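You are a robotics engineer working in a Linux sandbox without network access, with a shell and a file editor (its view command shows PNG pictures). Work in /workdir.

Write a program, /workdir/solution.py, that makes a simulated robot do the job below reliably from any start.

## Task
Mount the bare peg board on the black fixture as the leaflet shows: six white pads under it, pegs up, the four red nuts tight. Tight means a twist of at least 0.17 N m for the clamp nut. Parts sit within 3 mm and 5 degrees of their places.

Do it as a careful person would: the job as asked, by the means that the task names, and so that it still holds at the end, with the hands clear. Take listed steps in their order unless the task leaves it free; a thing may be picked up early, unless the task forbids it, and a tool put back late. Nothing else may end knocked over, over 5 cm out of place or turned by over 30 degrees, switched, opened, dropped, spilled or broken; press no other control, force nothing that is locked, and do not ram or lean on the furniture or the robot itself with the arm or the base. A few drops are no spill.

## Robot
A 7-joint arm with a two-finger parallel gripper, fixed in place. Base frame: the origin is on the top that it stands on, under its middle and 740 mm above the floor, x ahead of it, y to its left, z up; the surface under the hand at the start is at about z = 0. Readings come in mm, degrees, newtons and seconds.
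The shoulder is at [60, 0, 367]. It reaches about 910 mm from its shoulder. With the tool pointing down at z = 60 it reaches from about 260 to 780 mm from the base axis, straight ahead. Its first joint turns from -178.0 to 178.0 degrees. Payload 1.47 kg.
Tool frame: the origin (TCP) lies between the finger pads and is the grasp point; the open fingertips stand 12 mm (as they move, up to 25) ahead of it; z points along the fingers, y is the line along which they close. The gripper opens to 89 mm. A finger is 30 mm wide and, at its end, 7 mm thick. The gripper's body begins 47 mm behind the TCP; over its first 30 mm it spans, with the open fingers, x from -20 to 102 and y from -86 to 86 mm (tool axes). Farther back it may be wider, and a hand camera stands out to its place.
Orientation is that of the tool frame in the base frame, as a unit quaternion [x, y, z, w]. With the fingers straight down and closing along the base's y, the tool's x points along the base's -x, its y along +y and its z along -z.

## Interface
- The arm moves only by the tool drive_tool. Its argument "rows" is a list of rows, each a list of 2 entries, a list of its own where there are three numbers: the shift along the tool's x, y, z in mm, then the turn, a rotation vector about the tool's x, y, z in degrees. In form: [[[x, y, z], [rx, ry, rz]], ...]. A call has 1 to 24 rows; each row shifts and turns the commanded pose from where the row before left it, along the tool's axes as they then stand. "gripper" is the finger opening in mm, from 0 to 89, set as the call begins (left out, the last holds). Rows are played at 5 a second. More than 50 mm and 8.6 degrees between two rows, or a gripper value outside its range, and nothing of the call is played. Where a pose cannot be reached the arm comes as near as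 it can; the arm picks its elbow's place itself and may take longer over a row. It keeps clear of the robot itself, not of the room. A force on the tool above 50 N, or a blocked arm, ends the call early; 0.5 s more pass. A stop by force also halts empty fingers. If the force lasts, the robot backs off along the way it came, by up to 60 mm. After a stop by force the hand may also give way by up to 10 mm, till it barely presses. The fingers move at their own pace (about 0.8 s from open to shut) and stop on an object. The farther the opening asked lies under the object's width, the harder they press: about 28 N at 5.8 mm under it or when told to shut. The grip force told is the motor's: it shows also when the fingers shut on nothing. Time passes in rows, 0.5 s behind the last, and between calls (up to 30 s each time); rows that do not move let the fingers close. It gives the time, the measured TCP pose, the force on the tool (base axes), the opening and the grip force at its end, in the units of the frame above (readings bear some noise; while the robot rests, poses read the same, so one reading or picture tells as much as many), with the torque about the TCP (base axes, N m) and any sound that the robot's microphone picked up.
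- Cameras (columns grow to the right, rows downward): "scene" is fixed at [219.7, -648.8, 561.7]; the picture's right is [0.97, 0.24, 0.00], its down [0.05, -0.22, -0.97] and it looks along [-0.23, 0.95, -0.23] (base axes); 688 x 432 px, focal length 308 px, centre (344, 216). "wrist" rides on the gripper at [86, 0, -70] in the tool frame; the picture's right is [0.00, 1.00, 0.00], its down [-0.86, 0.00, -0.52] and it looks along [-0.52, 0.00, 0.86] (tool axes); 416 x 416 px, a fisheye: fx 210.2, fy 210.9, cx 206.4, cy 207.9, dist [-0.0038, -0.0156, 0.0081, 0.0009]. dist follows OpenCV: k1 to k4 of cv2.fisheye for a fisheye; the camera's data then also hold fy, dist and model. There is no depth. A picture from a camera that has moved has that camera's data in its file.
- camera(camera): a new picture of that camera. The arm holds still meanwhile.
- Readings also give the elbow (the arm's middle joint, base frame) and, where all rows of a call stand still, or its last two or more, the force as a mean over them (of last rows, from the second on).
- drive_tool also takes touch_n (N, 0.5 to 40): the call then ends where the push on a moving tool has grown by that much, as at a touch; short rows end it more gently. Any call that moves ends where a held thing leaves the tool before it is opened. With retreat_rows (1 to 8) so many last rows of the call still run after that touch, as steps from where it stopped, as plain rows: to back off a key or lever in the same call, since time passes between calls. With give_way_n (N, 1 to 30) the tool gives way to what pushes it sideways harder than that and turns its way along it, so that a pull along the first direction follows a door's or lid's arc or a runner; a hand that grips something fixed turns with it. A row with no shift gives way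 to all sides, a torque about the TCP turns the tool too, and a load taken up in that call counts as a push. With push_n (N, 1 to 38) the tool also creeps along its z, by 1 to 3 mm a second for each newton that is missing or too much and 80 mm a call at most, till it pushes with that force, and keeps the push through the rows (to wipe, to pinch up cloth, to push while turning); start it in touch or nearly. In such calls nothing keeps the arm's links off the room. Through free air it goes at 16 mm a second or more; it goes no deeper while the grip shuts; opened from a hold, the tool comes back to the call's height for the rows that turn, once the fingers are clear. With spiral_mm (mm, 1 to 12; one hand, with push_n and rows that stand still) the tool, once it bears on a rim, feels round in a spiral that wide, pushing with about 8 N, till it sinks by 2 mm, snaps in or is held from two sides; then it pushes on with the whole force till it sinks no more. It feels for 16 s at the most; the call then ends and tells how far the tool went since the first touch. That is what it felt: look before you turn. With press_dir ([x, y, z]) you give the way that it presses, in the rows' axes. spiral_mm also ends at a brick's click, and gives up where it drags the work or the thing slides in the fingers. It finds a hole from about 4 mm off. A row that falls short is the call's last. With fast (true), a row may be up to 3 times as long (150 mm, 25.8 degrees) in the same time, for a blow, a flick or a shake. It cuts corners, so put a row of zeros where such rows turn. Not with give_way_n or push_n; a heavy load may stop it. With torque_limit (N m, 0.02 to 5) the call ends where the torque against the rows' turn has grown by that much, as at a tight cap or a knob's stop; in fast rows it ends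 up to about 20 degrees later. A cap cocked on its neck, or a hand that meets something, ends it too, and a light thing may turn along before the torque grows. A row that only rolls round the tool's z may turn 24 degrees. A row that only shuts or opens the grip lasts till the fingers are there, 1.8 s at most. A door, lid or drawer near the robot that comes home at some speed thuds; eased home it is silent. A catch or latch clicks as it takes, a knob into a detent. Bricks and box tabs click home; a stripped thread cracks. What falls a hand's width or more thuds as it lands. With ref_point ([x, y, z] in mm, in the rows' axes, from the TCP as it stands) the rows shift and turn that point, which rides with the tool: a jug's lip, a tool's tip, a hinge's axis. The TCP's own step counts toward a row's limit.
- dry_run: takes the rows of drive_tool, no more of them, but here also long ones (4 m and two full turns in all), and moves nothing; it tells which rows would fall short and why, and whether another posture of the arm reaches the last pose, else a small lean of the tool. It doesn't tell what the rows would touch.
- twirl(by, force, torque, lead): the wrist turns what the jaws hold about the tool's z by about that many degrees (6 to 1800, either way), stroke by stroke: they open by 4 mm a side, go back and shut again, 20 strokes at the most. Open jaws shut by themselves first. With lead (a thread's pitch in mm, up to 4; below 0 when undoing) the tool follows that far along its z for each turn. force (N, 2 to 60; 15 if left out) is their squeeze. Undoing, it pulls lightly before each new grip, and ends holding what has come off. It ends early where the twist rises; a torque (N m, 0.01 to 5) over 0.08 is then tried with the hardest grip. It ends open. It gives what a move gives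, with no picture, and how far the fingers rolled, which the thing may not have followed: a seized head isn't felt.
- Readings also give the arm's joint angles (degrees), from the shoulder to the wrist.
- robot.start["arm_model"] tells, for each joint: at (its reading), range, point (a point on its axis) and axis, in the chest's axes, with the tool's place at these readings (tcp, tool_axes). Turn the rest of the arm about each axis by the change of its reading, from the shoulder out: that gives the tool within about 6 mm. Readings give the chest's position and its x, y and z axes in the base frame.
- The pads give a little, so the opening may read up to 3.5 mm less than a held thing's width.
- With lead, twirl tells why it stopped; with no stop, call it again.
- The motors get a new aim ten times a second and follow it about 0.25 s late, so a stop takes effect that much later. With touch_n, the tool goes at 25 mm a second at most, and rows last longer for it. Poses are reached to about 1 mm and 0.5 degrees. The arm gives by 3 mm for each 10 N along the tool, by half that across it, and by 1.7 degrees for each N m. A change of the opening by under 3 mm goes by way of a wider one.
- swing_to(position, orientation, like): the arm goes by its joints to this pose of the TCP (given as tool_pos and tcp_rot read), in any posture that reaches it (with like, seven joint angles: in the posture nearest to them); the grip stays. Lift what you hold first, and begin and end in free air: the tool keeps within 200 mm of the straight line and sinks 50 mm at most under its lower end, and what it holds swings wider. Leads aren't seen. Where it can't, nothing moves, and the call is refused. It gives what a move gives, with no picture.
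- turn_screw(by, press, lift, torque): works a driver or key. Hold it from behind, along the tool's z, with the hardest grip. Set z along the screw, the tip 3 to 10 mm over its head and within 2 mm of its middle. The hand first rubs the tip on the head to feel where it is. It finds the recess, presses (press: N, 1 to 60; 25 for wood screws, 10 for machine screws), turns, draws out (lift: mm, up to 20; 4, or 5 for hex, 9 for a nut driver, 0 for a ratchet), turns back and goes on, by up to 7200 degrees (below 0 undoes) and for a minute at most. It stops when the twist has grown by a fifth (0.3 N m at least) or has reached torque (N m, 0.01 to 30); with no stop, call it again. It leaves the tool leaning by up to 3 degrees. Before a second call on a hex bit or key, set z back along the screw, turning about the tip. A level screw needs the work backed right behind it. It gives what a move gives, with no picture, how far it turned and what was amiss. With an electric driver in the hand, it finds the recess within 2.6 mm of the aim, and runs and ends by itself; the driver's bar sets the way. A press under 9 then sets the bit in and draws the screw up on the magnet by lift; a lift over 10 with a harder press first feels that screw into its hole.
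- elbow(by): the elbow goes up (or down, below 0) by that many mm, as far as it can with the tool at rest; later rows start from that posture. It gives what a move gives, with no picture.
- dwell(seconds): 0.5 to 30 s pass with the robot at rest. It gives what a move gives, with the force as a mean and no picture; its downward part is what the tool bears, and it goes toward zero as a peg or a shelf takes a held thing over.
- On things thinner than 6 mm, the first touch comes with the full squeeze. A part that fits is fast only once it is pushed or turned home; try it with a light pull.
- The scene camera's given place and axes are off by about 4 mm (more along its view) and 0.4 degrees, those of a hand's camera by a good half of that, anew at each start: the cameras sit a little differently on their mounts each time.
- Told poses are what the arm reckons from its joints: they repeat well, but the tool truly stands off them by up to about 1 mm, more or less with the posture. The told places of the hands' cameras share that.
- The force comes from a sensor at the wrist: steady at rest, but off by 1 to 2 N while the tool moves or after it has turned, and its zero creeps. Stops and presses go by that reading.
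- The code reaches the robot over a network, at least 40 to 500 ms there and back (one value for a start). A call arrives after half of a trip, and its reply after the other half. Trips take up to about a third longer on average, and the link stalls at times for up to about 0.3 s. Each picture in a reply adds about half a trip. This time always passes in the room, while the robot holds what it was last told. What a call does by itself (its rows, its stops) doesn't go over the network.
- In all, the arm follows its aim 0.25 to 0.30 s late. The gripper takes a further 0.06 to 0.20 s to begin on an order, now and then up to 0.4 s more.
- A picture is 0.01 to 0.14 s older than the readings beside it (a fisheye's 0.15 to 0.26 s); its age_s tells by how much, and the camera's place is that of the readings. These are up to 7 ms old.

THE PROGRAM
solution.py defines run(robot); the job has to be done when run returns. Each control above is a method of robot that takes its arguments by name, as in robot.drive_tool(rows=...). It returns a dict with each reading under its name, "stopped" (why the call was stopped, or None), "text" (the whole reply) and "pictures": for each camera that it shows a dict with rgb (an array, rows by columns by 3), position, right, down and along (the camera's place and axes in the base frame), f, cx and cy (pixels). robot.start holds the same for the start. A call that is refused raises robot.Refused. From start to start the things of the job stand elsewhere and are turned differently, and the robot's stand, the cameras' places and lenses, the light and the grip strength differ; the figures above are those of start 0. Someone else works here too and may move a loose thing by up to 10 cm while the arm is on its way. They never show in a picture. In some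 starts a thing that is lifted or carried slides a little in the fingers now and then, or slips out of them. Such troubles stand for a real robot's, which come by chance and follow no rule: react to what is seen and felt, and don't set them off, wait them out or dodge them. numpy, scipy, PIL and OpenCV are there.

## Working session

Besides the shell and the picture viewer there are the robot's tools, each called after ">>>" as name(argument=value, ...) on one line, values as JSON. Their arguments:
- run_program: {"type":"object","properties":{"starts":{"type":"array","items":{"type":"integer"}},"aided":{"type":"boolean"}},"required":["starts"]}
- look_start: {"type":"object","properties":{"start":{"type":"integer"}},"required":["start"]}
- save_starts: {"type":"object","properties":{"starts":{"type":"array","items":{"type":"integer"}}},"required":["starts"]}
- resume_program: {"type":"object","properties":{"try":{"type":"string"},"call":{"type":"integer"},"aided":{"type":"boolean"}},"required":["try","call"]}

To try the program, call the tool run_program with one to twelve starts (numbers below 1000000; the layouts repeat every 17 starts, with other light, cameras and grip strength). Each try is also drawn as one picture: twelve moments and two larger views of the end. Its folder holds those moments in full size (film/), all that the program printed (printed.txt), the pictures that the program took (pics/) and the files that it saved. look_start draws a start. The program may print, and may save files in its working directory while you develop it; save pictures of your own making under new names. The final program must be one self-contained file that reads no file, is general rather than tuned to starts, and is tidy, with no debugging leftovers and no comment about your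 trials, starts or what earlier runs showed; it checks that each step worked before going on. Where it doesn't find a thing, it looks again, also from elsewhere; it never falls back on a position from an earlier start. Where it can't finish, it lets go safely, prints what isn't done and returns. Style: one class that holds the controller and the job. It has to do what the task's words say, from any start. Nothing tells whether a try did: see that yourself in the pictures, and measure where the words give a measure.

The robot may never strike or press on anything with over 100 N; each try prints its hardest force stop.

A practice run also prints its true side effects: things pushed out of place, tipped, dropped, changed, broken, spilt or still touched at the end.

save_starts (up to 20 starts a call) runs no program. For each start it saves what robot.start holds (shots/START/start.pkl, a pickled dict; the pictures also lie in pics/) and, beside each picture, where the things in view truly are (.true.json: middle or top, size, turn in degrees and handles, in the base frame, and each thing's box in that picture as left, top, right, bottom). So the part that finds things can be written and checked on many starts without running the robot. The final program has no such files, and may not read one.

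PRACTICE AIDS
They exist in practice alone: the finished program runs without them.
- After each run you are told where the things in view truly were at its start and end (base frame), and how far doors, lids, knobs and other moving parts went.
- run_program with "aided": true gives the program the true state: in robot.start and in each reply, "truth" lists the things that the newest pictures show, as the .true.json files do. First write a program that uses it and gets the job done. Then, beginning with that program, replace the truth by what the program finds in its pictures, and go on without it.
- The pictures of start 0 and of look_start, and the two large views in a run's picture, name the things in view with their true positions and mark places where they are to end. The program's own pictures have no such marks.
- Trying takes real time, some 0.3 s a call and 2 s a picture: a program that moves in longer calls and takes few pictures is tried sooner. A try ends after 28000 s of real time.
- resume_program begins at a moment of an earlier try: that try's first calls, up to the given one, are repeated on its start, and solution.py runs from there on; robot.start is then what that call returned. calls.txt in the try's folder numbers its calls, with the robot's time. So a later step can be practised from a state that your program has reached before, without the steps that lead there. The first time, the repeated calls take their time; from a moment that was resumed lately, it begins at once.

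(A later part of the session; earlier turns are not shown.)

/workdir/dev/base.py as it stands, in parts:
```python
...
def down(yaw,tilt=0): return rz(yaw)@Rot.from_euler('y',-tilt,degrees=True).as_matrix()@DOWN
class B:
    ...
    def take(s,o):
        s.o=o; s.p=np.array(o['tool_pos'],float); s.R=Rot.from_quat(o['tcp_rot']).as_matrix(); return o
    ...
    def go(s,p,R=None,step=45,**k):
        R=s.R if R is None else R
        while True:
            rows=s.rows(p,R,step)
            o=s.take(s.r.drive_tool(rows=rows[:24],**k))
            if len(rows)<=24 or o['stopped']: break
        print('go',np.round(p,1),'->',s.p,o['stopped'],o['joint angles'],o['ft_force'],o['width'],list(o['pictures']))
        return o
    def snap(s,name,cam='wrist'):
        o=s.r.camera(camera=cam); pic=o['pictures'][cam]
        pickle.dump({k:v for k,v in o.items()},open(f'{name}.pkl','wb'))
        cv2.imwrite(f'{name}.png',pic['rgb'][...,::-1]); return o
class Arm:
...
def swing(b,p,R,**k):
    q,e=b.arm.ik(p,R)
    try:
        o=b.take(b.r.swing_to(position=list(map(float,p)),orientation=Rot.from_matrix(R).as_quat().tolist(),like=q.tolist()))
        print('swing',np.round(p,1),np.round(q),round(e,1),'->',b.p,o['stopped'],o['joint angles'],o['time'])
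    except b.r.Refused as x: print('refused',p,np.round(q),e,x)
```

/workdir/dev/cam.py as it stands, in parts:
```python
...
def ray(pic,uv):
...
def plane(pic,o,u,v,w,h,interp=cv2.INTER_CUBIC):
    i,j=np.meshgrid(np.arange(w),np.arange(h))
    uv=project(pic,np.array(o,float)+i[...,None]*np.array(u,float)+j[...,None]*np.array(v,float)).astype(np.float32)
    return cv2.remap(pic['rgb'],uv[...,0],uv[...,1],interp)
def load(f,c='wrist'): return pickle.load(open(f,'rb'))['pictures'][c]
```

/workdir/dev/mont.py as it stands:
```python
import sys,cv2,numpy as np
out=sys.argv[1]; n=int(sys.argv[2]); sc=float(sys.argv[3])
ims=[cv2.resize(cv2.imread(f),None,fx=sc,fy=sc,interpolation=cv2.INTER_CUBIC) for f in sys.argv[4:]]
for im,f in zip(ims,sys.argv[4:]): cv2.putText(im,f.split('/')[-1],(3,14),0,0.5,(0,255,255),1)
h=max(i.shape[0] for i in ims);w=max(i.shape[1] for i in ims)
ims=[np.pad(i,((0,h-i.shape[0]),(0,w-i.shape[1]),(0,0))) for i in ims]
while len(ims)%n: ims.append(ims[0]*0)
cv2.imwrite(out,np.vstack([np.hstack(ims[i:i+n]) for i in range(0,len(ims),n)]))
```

View /workdir/dev/a.png

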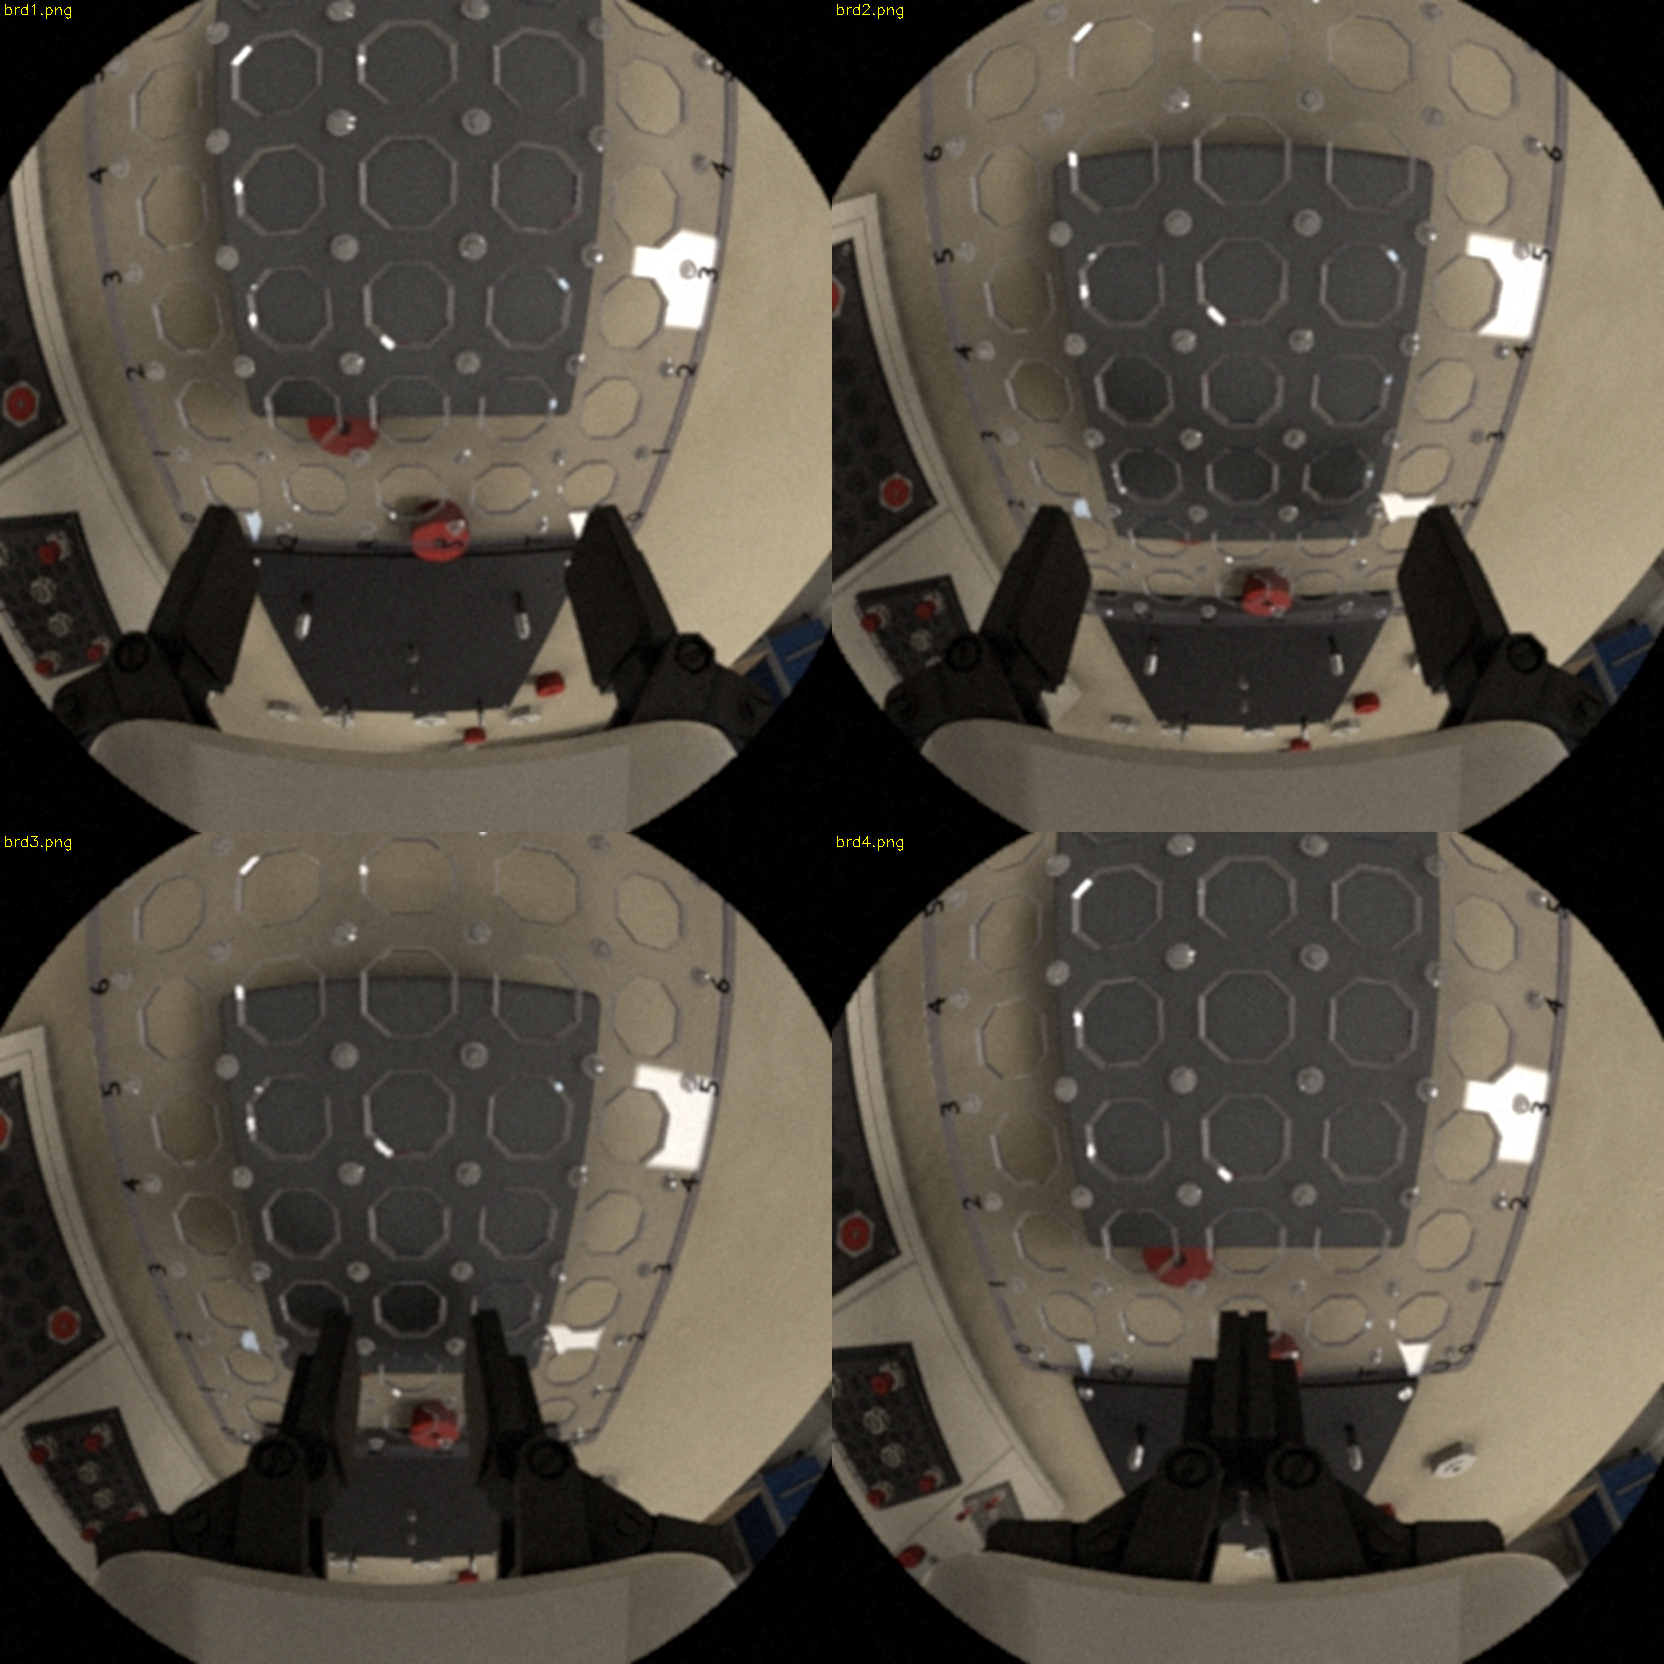

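View /workdir/dev/b.png

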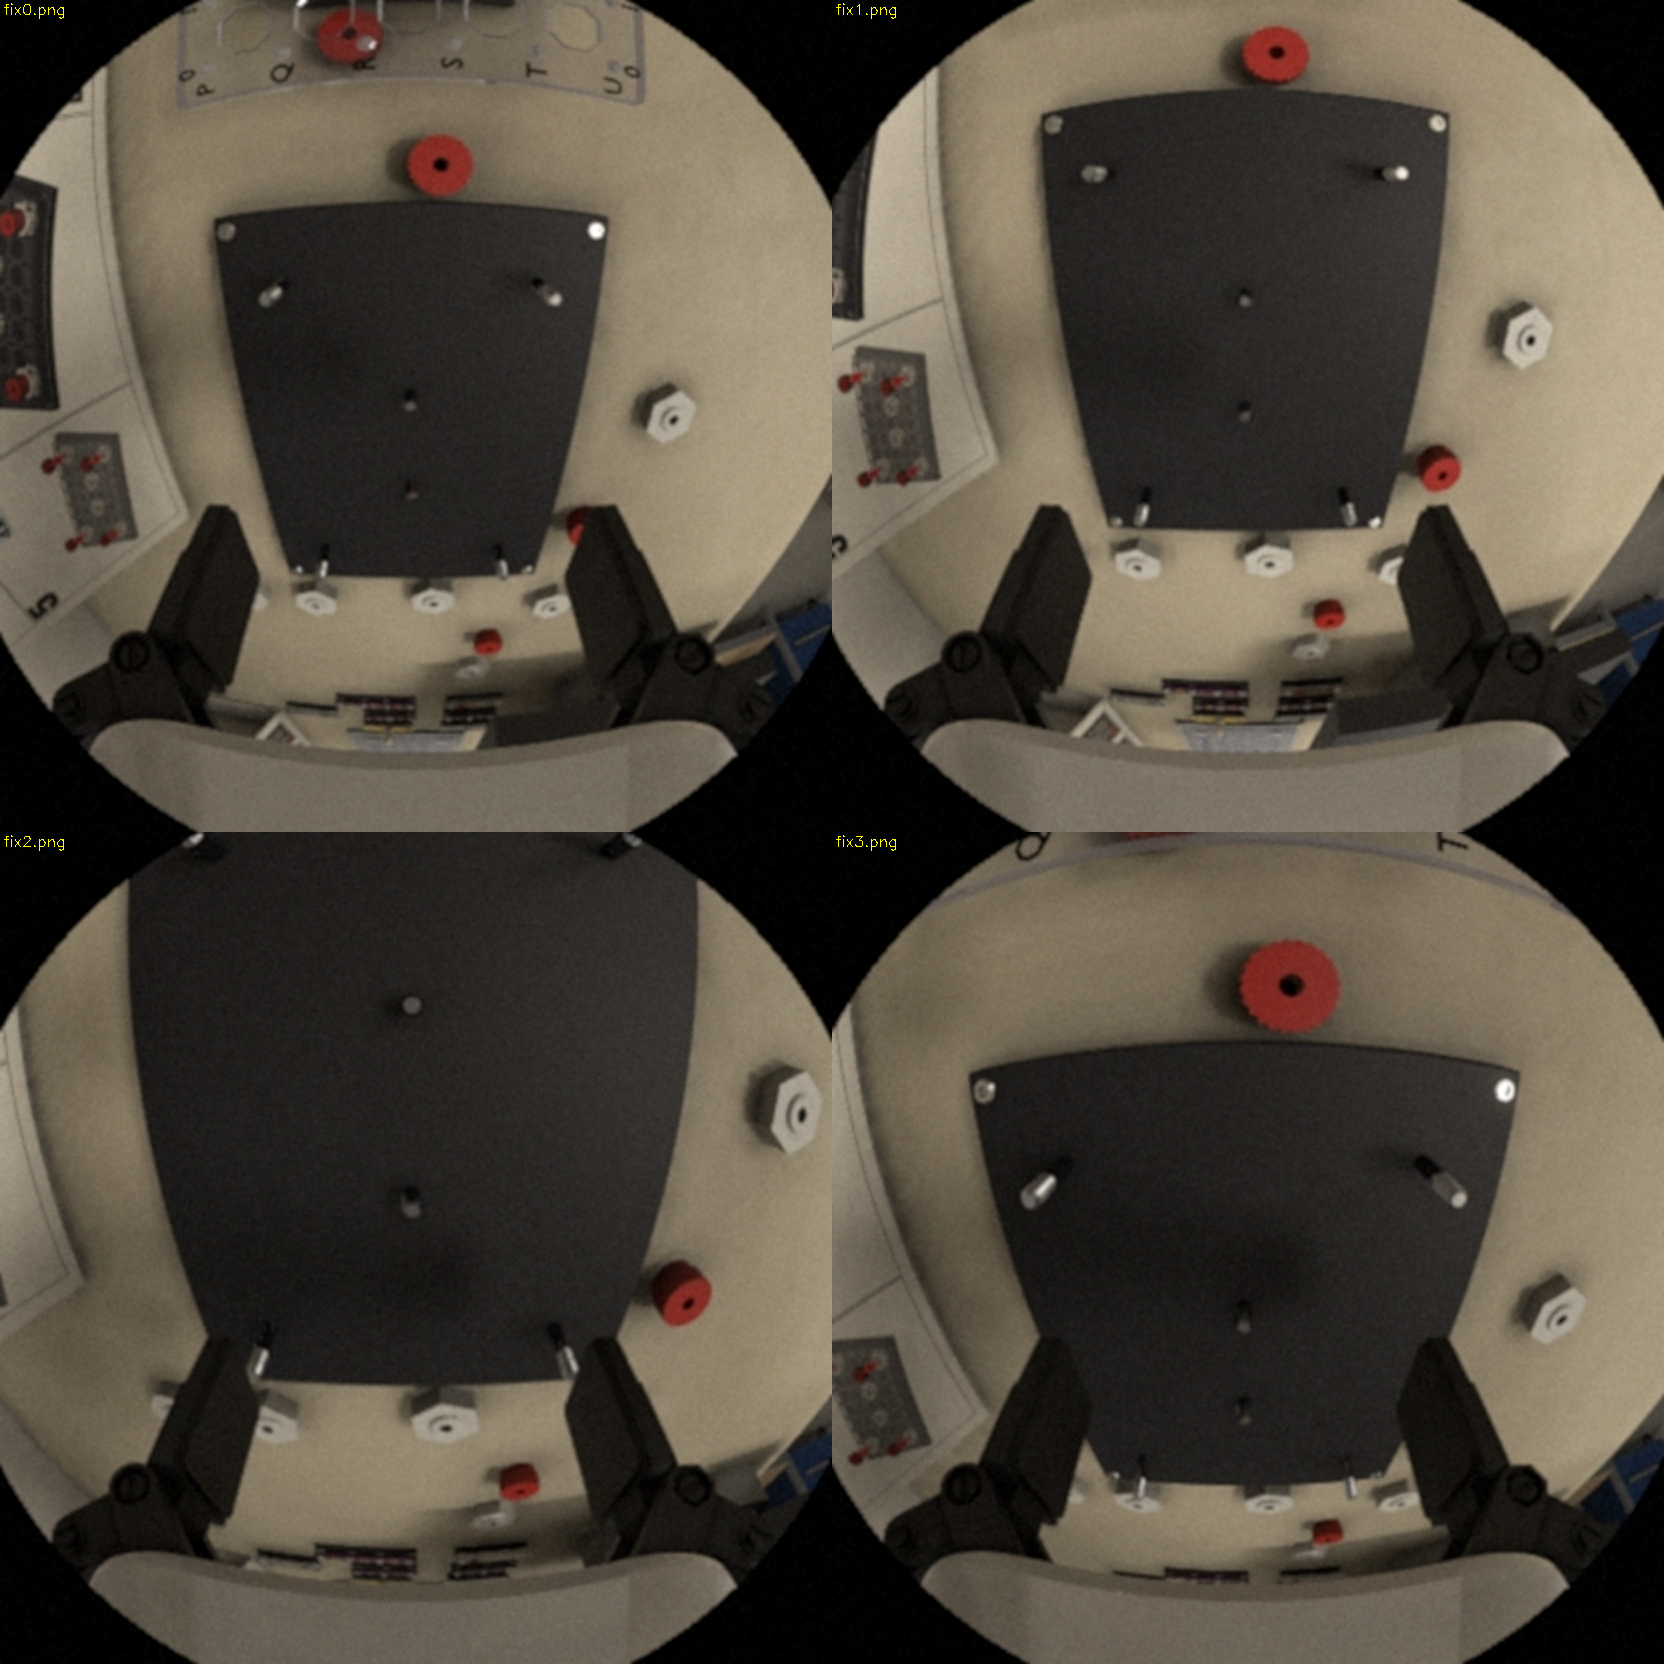

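```bash
cd /workdir; cat > dev/t3.py <<'E'
import sys; sys.path.insert(0,'dev')
from cam import *
def tri(obs):
    A=np.zeros((3,3));b=np.zeros(3)
    for p,uv in obs:
        d=ray(p,np.array(uv));M=np.eye(3)-np.outer(d,d);A+=M;b+=M@p['position']
    return np.linalg.solve(A,b)
P=[load(f'runs/004_start3/fix{i}.pkl') for i in range(4)]
def c(i,x,y): return (P[i],((x-832*(i%2)+.5)/2-.5,(y-832*(i//2)+.5)/2-.5))
print('screw',tri([c(0,596,230),c(1,1437,123),c(3,1505,1090)]),tri([c(0,226,231),c(1,1053,124),c(3,984,1091)]))
print('corner',tri([c(0,607,216),c(1,1449,114),c(3,1520,1073)]),tri([c(0,215,218),c(1,1042,115),c(3,969,1074)]))
print('stud',tri([c(0,555,299),c(1,1402,173),c(3,1459,1198)]),tri([c(0,266,299),c(1,1088,174),c(3,1030,1199)]))
print('pin',tri([c(0,410,404),c(1,1245,300),c(2,411,1005)]),tri([c(0,411,494),c(1,1245,415),c(2,411,1210)]))
print('nut',tri([c(0,440,164),c(1,1276,52),c(3,1291,985)]))
print('pad',tri([c(0,673,420),c(1,1531,340),c(2,802,1114),c(3,1562,1320)]))
ims=[]
for f,z,cx in(('fix1',10,425),('fix2',10,425),('brd1',46,685),('brd2',46,685)):
    p=load(f'runs/004_start3/{f}.pkl')
    im=plane(p,[cx-140,290+110,z],[1/3,0,0],[0,-1/3,0],840,660)
    im=(255*(im/255)**0.6).astype(np.uint8)
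    for k in range(-5,6):
        for l in range(-3,4): cv2.drawMarker(im,(420+k*84,330+l*84),(0,255,0),0,8)
    ims.append(im)
cv2.imwrite('dev/a.png',np.vstack([np.hstack(ims[:2]),np.hstack(ims[2:])])[...,::-1])
from scipy.spatial.transform import Rotation as Rot
for s in range(17):
    o=pickle.load(open(f'shots/{s}/start.pkl','rb'));p=o['pictures']['wrist'];R=Rot.from_quat(o['tcp_rot']).as_matrix()
    print(s,np.round(R.T@(p['position']-o['tool_pos']),1),np.round(R.T@p['along'],3),np.round(R.T@p['right'],3),p['f'],p['cx'],p['cy'])
E
python3 dev/t3.py
```

```text
screw [523.07318184 210.65507742  25.64206221] [522.74767876 371.74682374  24.1170127 ]
corner [529.5158345  204.01236655  22.94275477] [529.06725798 378.13700113  21.74352092]
stud [496.09721138 234.93646715  49.45231713] [495.68254238 347.0808925   48.41848067]
pin [439.68537345 290.7500392   31.77972655] [382.20198118 290.66133452  29.37292812]
nut [545.80502164 278.86482519  26.37103035]
pad [426.46955022 141.00520297  25.47772046]
0 [ 85.9  -0.2 -70.7] [-0.518  0.     0.855] [-0.001  1.    -0.001] 210.2 206.4 207.9
1 [ 85.9  -0.7 -70.8] [-0.516 -0.001  0.856] [-0.001  1.     0.001] 210.2 206.4 207.9
2 [ 85.5   0.  -70.5] [-0.517 -0.     0.856] [0. 1. 0.] 210.2 206.4 207.9
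3 [ 85.    0.2 -71. ] [-0.516  0.001  0.857] [ 0.001  1.    -0.   ] 210.2 206.4 207.9
4 [ 85.4   0.3 -71. ] [-0.517  0.001  0.856] [-0.     1.    -0.002] 210.2 206.4 207.9
5 [ 85.2  -0.3 -70.9] [-0.518  0.002  0.856] [ 0.002  1.    -0.002] 210.2 206.4 207.9
6 [ 85.9  -0.  -71. ] [-0.517 -0.001  0.856] [-0.002  1.    -0.   ] 210.2 206.4 207.9
7 [ 86.4   0.  -70.8] [-0.518  0.002  0.856] [ 0.001  1.    -0.001] 210.2 206.4 207.9
8 [ 85.5   0.6 -71.2] [-0.517 -0.001  0.856] [-0.001  1.     0.001] 210.2 206.4 207.9
9 [ 86.3  -0.3 -71. ] [-0.517  0.     0.856] [0.001 1.    0.   ] 210.2 206.4 207.9
10 [ 85.8  -0.3 -70.7] [-0.518 -0.001  0.855] [-0.001  1.     0.001] 210.2 206.4 207.9
11 [ 85.8   0.6 -70.9] [-0.516  0.     0.856] [-0.001  1.    -0.001] 210.2 206.4 207.9
12 [ 85.5   0.2 -70.8] [-0.517  0.001  0.856] [ 0.     1.    -0.002] 210.2 206.4 207.9
13 [ 86.3  -0.3 -71.2] [-0.517 -0.001  0.856] [0.001 1.    0.001] 210.2 206.4 207.9
14 [ 86.1   0.4 -71. ] [-0.517  0.001  0.856] [ 0.     1.    -0.001] 210.2 206.4 207.9
15 [ 85.2   0.2 -71.1] [-0.518 -0.001  0.855] [-0.001  1.     0.001] 210.2 206.4 207.9
16 [ 85.2  -0.5 -71. ] [-0.518  0.001  0.856] [ 0.     1.    -0.001] 210.2 206.4 207.9
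```

View /workdir/dev/a.png

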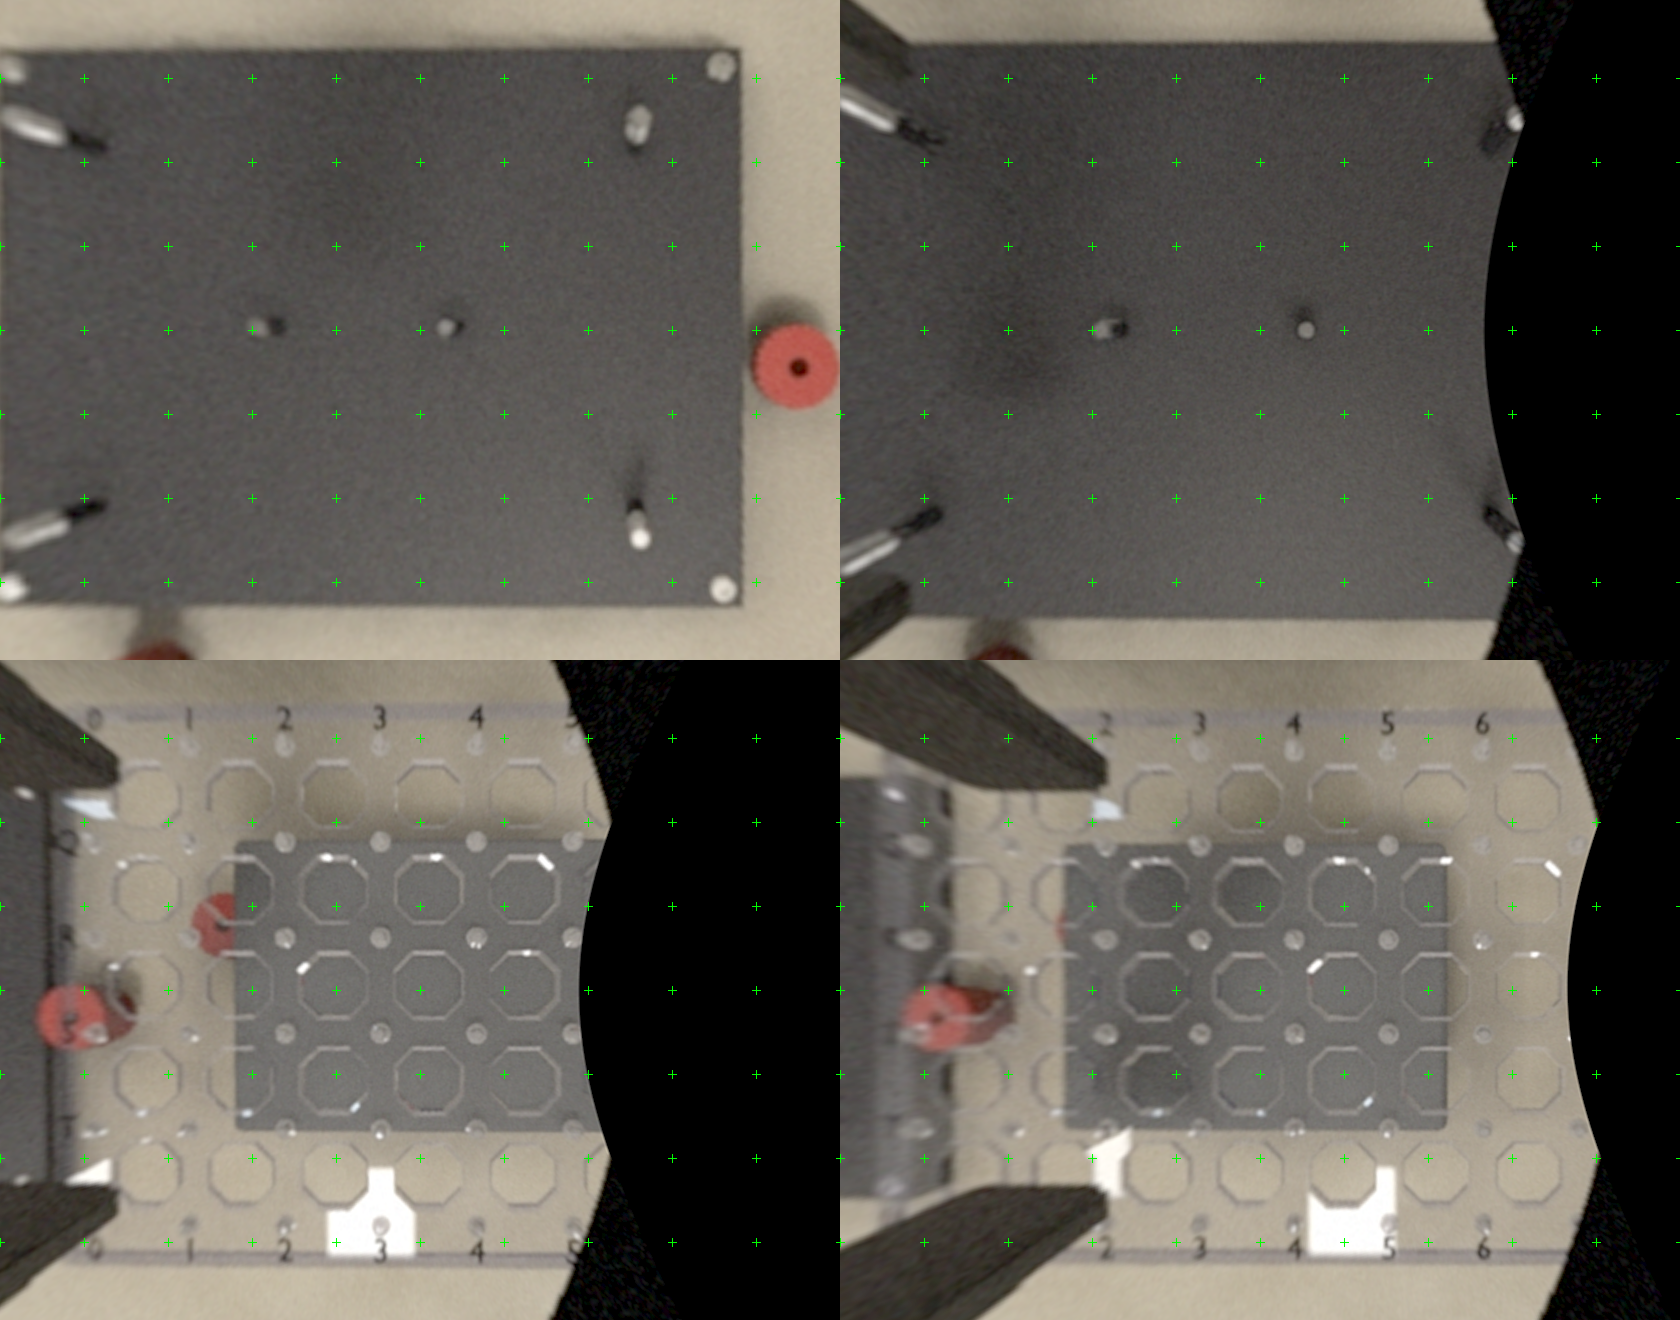

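```bash
cd /workdir; cat >> dev/base.py <<'E'
Z=[[0,0,0],[0,0,0]]
def short(o): return f"t={o['time']} p={o['tool_pos']} F={o['ft_force']} M={o['moment']} w={o['width']} g={o['grip_force']} stop={o['stopped']}"
def extra(o):
    known=('time','tool_pos','tcp_rot','ft_force','moment','width','grip_force','joint','elbow','chest')
    return [l for l in o['text'].split('\n') if not l.startswith(known)]
def drive(b,rows,tag='',**k):
    o=b.take(b.r.drive_tool(rows=rows,**k)); print('  ',tag,short(o),extra(o)); return o
def probe(b,tag,n=24,step=1,N=2):
    drive(b,[[[0,0,step],[0,0,0]]]*n,'probe '+tag,touch_n=N)
    drive(b,[Z]*3,'  rest')
E
cat dev/base.py > solution.py; cat >> solution.py <<'E'
def run(robot):
    b=B(robot); b.arm=Arm(robot.start)
    swing(b,[480,100,200],down(180))
    for w in (89,70,60,50,40,31,25,15,0):
        b.go([520,100,45],down(180),gripper=w); drive(b,[Z]*3)
        b.go([520,100,32]); probe(b,f'table w={w}')
    b.go([520,100,90]); b.go([460,290,90]); b.go([460,290,45]); probe(b,'plate')
    b.go([460,290,70]); b.go([438,290,70]); b.go([438,290,55]); probe(b,'pin')
    b.go([438,290,90]); b.go([494,234,90]); b.go([494,234,75]); probe(b,'stud')
    b.go([494,234,110]); b.go([685,290,110]); b.go([685,290,85]); probe(b,'board plate')
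    b.go([685,290,90]); b.go([685,304,90]); b.go([685,304,85]); probe(b,'peg')
    b.go([685,304,90]); b.go([685,290,90],gripper=46); b.go([685,290,80]); probe(b,'plate 46')
    b.snap('g0')
    drive(b,[[[0,0,-2],[0,0,0]]],'up')
    drive(b,[Z]*5,'close',gripper=0); b.snap('g1')
    drive(b,[[[0,0,-2],[0,0,0]]]*10,'lift'); drive(b,[Z]*5); o=b.snap('g2'); print([t for t in o['truth'] if 'board' in t['name']])
    drive(b,[[[-20,0,0],[0,0,0]]]*3,'move'); drive(b,[Z]*5); o=b.snap('g3'); print([t for t in o['truth'] if 'board' in t['name']])
    b.snap('s3','scene')
    drive(b,[[[20,0,0],[0,0,0]]]*3,'move');probe(b,'setdown')
    drive(b,[Z]*5,'open',gripper=46);drive(b,[[[0,0,-20],[0,0,0]]]*3,'lift'); o=b.snap('g4')
E
```

```text
(no output)
```

>>> run_program(starts=[3], aided=true)

```text
start 3: the program ran to its end; ended at 138 s after 93 calls; force stops 0; side effects: none; picture: runs/005_start3/film.png
truly, at the start (base frame, mm): spacer pad middle [245.0, 177.0, 7.0], turned 24.0 degrees; spacer pad middle [253.0, 422.0, 7.0], turned -4.0 degrees; spacer pad middle [424.0, 140.0, 7.0], turned 91.0 degrees; spacer pad middle [262.0, 274.0, 7.0], turned 40.0 degrees; spacer pad middle [123.0, 230.0, 7.0], turned -161.0 degrees; spacer pad middle [255.0, 365.0, 7.0], turned -158.0 degrees; bare peg board middle [685.0, 290.0, 47.0], turned 0.0 degrees; clamp nut middle [338.0, 174.0, 8.0], turned -78.0 degrees; clamp nut middle [544.0, 278.0, 8.0], turned 126.0 degrees; clamp nut middle [185.0, 222.0, 8.0], turned 117.0 degrees; clamp nut middle [604.0, 314.0, 8.0], turned -112.0 degrees; fixture leaflet middle [550.0, 540.0, 133.0], turned -1.0 degrees; four-stud bridge middle [20.0, 335.0, 12.0], turned 0.0 degrees; brown led block middle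 [20.0, 215.0, 13.0], turned 0.0 degrees
truly, at the end (base frame, mm): spacer pad middle [245.0, 177.0, 7.0], turned 24.0 degrees; spacer pad middle [253.0, 422.0, 7.0], turned -4.0 degrees; spacer pad middle [424.0, 140.0, 7.0], turned 91.0 degrees; spacer pad middle [262.0, 274.0, 7.0], turned 40.0 degrees; spacer pad middle [123.0, 230.0, 7.0], turned -161.0 degrees; spacer pad middle [255.0, 365.0, 7.0], turned -158.0 degrees; bare peg board middle [686.0, 290.0, 47.0], turned 0.0 degrees; clamp nut middle [338.0, 174.0, 8.0], turned -78.0 degrees; clamp nut middle [544.0, 278.0, 8.0], turned 126.0 degrees; clamp nut middle [185.0, 222.0, 8.0], turned 117.0 degrees; clamp nut middle [604.0, 314.0, 8.0], turned -112.0 degrees; fixture leaflet middle [550.0, 540.0, 133.0], turned -1.0 degrees
24.6, 63.0, 0.6, 60.8, -0.7, 56.1, 25.2] [0.6, -0.2, 0.2] 45.6 []
   probe plate 46 t=114.7 p=[684.6, 290.5, 70.9] F=[-0.1, -0.2, 0.5] M=[0.0, 0.03, 0.0] w=45.6 g=0.1 stop=stopped in row 12: the force on the tool changed by as much as was asked; the commanded pose now lies on the row's line, as far along as the tool got ["stopped in row 12: the force on the tool changed by as much as was asked; the commanded pose now lies on the row's line, as far along as the tool got"]
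     rest t=115.8 p=[684.7, 290.6, 71.0] F=[0.1, 0.0, 0.2] M=[0.0, 0.02, 0.0] w=45.6 g=0.1 stop=None ['mean force: [-0.01, 0.03, 0.27]']
   up t=116.7 p=[685.0, 289.5, 73.0] F=[-0.1, 0.3, 0.2] M=[-0.04, -0.01, 0.0] w=45.6 g=0.0 stop=None []
   close t=118.9 p=[684.6, 290.6, 73.0] F=[0.3, 0.3, 0.1] M=[-0.04, 0.05, 0.0] w=0.0 g=17.5 stop=None ['mean force: [0.02, 0.07, 0.4]']
   lift t=121.6 p=[684.4, 290.3, 92.7] F=[0.0, -0.1, 0.0] M=[0.01, 0.02, 0.0] w=0.0 g=17.6 stop=None []
    t=123.2 p=[684.6, 290.4, 92.9] F=[0.1, 0.0, 0.1] M=[0.01, 0.02, 0.0] w=0.0 g=16.7 stop=None ['mean force: [0.17, 0.08, 0.06]']
[{'name': 'bare peg board', 'centre': [686.0, 290.0, 47.0], 'size': [223.0, 167.0, 7.0], 'yaw': 0.0, 'tilt': 0, 'foot_top_z': [43.0, 50.0]}]
   move t=124.5 p=[624.7, 290.1, 93.2] F=[0.2, 0.4, 0.0] M=[-0.07, 0.02, 0.0] w=0.0 g=17.1 stop=None []
    t=126.1 p=[624.8, 289.7, 92.3] F=[0.1, 0.3, 0.1] M=[-0.04, 0.02, 0.0] w=0.0 g=17.1 stop=None ['mean force: [0.08, 0.16, 0.13]']
[{'name': 'bare peg board', 'centre': [686.0, 290.0, 47.0], 'size': [223.0, 167.0, 7.0], 'yaw': 0.0, 'tilt': 0, 'foot_top_z': [43.0, 50.0]}]
   move t=127.5 p=[684.8, 289.6, 92.4] F=[0.2, 0.2, 0.3] M=[-0.03, 0.02, 0.0] w=0.0 g=17.1 stop=None []
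   probe setdown t=132.9 p=[685.0, 289.9, 71.6] F=[-0.4, 0.1, 0.8] M=[-0.04, 0.03, 0.0] w=0.0 g=16.1 stop=stopped in row 24: the force on the tool changed by as much as was asked; the commanded pose now lies on the row's line, as far along as the tool got ["stopped in row 24: the force on the tool changed by as much as was asked; the commanded pose now lies on the row's line, as far along as the tool got"]
     rest t=134.1 p=[684.9, 289.8, 71.6] F=[0.1, 0.2, 0.4] M=[-0.02, 0.03, 0.0] w=0.0 g=16.3 stop=None ['mean force: [0.13, 0.19, 0.41]']
   open t=136.1 p=[684.6, 290.1, 71.6] F=[0.0, 0.2, 0.0] M=[-0.04, 0.0, 0.0] w=46.0 g=0.1 stop=None ['mean force: [0.01, 0.13, 0.41]']
   lift t=137.4 p=[684.7, 290.1, 131.6] F=[-0.2, 0.1, 0.2] M=[-0.03, -0.02, 0.0] w=46.0 g=0.1 stop=None []
```

```bash
cd /workdir; cut -c1-135 runs/005_start3/printed.txt | grep -E "probe|rest" | sed 's/M=\[[^]]*\]//' | cut -c1-120; cd runs/005_start3;  python3 ../../dev/mont.py ../../dev/a.png 2 2 g0.png g1.png
```

```text
   probe table w=89 t=11.7 p=[520.7, 100.3, 12.1] F=[-0.3, -0.2, 0.7]  w=88.9 g=0.1 stop=stopped in row 22: the for
     rest t=12.9 p=[520.7, 100.3, 12.1] F=[-0.2, -0.1, 0.4]  w=88.9 g=0.1 stop=None ['mean force: [-0.15, -0.12, 0.
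   probe table w=70 t=19.8 p=[520.7, 99.8, 18.7] F=[-0.2, -0.1, 0.0]  w=69.5 g=0.0 stop=stopped in row 16: the for
     rest t=21.0 p=[520.9, 99.9, 18.7] F=[0.0, 0.1, 0.1]  w=69.5 g=0.0 stop=None ['mean force: [-0.02, 0.1, 0.1]']
   probe table w=60 t=27.6 p=[519.9, 100.1, 21.2] F=[0.3, 0.1, 0.4]  w=59.7 g=0.1 stop=stopped in row 14: the for
     rest t=28.8 p=[519.9, 100.1, 21.2] F=[0.3, 0.1, 0.5]  w=59.7 g=0.0 stop=None ['mean force: [0.17, 0.03, 0.29]'
   probe table w=50 t=34.7 p=[520.5, 99.8, 22.7] F=[0.3, 0.0, 0.1]  w=49.8 g=0.1 stop=stopped in row 11: the force o
     rest t=35.9 p=[520.6, 99.8, 22.7] F=[0.1, -0.1, -0.1]  w=49.8 g=0.1 stop=None ['mean force: [0.13, -0.01, 0.07
   probe table w=40 t=41.8 p=[520.0, 100.0, 24.2] F=[-0.2, 0.0, 0.4]  w=39.9 g=0.0 stop=stopped in row 10: the for
     rest t=43.0 p=[520.1, 100.0, 24.2] F=[0.0, -0.2, 0.1]  w=39.9 g=0.1 stop=None ['mean force: [-0.06, -0.15, 0.36
   probe table w=31 t=48.8 p=[520.3, 100.2, 24.7] F=[-0.1, 0.0, 0.5]  w=30.8 g=0.1 stop=stopped in row 10: the force
     rest t=50.0 p=[520.2, 100.2, 24.7] F=[-0.2, -0.2, 0.3]  w=30.8 g=0.1 stop=None ['mean force: [0.06, -0.04, 0.3
   probe table w=25 t=55.6 p=[519.8, 100.0, 25.0] F=[-0.2, -0.2, 0.5]  w=24.7 g=0.1 stop=stopped in row 9: the forc
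     rest t=56.8 p=[519.9, 100.0, 25.0] F=[-0.4, -0.3, 0.2]  w=24.7 g=0.0 stop=None ['mean force: [-0.29, -0.15, 0.
   probe table w=15 t=62.1 p=[519.5, 100.1, 25.3] F=[0.3, -0.2, 0.3]  w=14.8 g=0.1 stop=stopped in row 9: the forc
     rest t=63.3 p=[519.4, 100.0, 25.3] F=[0.3, -0.1, 0.2]  w=14.8 g=0.1 stop=None ['mean force: [0.19, -0.13, 0.2
   probe table w=0 t=69.1 p=[519.9, 99.5, 24.2] F=[-0.3, 0.0, 0.6]  w=0.0 g=17.7 stop=stopped in row 10: the force o
     rest t=70.3 p=[520.0, 99.5, 24.2] F=[-0.1, -0.1, 0.3]  w=0.0 g=18.1 stop=None ['mean force: [-0.15, -0.12, 0.37]
   probe plate t=76.8 p=[459.3, 290.6, 36.4] F=[0.1, 0.1, 0.0]  w=0.0 g=17.7 stop=stopped in row 11: the force on t
     rest t=78.0 p=[459.2, 290.5, 36.4] F=[-0.1, 0.3, 0.1]  w=0.0 g=17.9 stop=None ['mean force: [0.11, 0.21, 0.1]
   probe pin t=83.1 p=[438.6, 290.5, 47.5] F=[-0.4, 0.2, -0.1]  w=0.0 g=17.8 stop=stopped in row 10: the force on 
     rest t=84.3 p=[438.6, 290.5, 47.5] F=[-0.3, 0.1, 0.0]  w=0.0 g=18.1 stop=None ['mean force: [-0.27, 0.07, 0.1
   probe stud t=90.7 p=[493.9, 234.2, 62.9] F=[-0.1, 0.0, 0.3]  w=0.0 g=17.7 stop=stopped in row 15: the force on t
     rest t=91.9 p=[493.9, 234.2, 62.9] F=[0.1, 0.2, 0.2]  w=0.0 g=17.9 stop=None ['mean force: [-0.04, 0.16, 0.32]
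   probe board plate t=99.9 p=[685.7, 290.5, 71.8] F=[-0.2, 0.0, 0.4]  w=0.0 g=15.8 stop=stopped in row 16: the for
     rest t=101.1 p=[685.2, 290.4, 71.7] F=[-0.4, -0.2, 0.1]  w=0.0 g=16.2 stop=None ['mean force: [-0.11, -0.18, 
   probe peg t=107.5 p=[685.2, 304.3, 74.2] F=[0.2, 0.1, 0.4]  w=0.0 g=17.6 stop=stopped in row 13: the force on
     rest t=108.7 p=[685.1, 304.3, 74.2] F=[-0.1, -0.1, 0.3]  w=0.0 g=17.7 stop=None ['mean force: [0.09, -0.02,
   probe plate 46 t=114.7 p=[684.6, 290.5, 70.9] F=[-0.1, -0.2, 0.5]  w=45.6 g=0.1 stop=stopped in row 12: the force 
     rest t=115.8 p=[684.7, 290.6, 71.0] F=[0.1, 0.0, 0.2]  w=45.6 g=0.1 stop=None ['mean force: [-0.01, 0.03, 0.27]'
   probe setdown t=132.9 p=[685.0, 289.9, 71.6] F=[-0.4, 0.1, 0.8]  w=0.0 g=16.1 stop=stopped in row 24: the force 
     rest t=134.1 p=[684.9, 289.8, 71.6] F=[0.1, 0.2, 0.4]  w=0.0 g=16.3 stop=None ['mean force: [0.13, 0.19, 0.41]
```

View /workdir/dev/a.png

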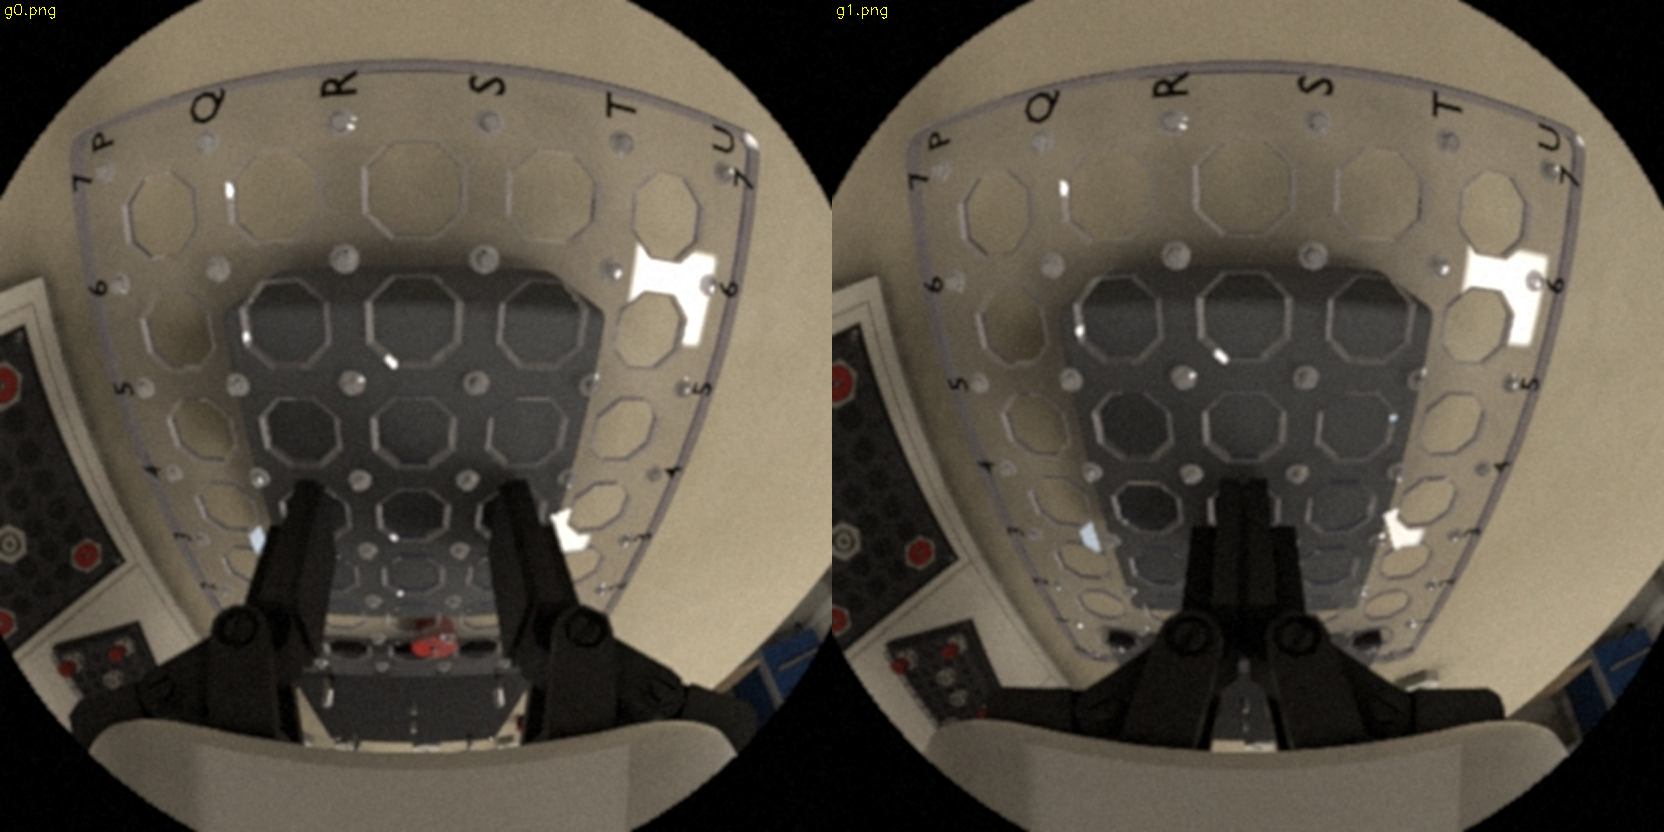

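```bash
cd /workdir; python3 - <<'E'
s=open('dev/base.py').read()
s=s.replace("stop={o['stopped']}\"","stop={str(o['stopped'])[:40]}\"").replace("known=('time',","known=('stopped','time',")
s=s.replace("        print('go',np.round(p,1),'->',s.p,o['stopped'],o['joint angles'],o['ft_force'],o['width'],list(o['pictures']))\n","        if o['stopped'] or np.linalg.norm(s.p-p)>2.5: print('go',np.round(p,1),'->',s.p,o['stopped'],o['joint angles'],o['ft_force'],o['width'])\n")
s+='''
def truth(b,name):
    o=b.r.camera(camera='wrist'); return [(t['centre'],t['yaw'],t['tilt'],t['foot_top_z']) for t in o['truth'] if name in t['name']]
'''
open('dev/base.py','w').write(s)
E
cat dev/base.py > solution.py; cat >> solution.py <<'E'
def run(robot):
    b=B(robot); b.arm=Arm(robot.start)
    swing(b,[600,290,200],down(180))
    k=0
    for dx,dy,wo,wc in [(0,0,40,31),(0,0,40,29),(14,0,40,31),(14,0,40,29),(14,0,40,27),(0,14,68,58),(14,14,68,58)]:
        c=truth(b,'board')[0][0]
        print('---',dx,dy,wo,wc,c)
        b.go([c[0]+dx,c[1]+dy,90],down(180),gripper=wo); b.go([c[0]+dx,c[1]+dy,77])
        drive(b,[[[0,0,.5],[0,0,0]]]*24,'probe',touch_n=1.5)
        drive(b,[[[0,0,-.6],[0,0,0]]])
        drive(b,[Z]*6,'close',gripper=wc); b.snap(f'c{k}')
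        drive(b,[[[0,0,-1],[0,0,0]]]*12+[Z]*5,'lift'); print(truth(b,'board')); b.snap(f'l{k}')
        drive(b,[[[0,0,1],[0,0,0]]]*12+[Z]*2,'down');drive(b,[Z]*4,'open',gripper=wo)
        drive(b,[[[0,0,-20],[0,0,0]]]);k+=1
    b.go([600,290,200])
E
```

```text
(no output)
```

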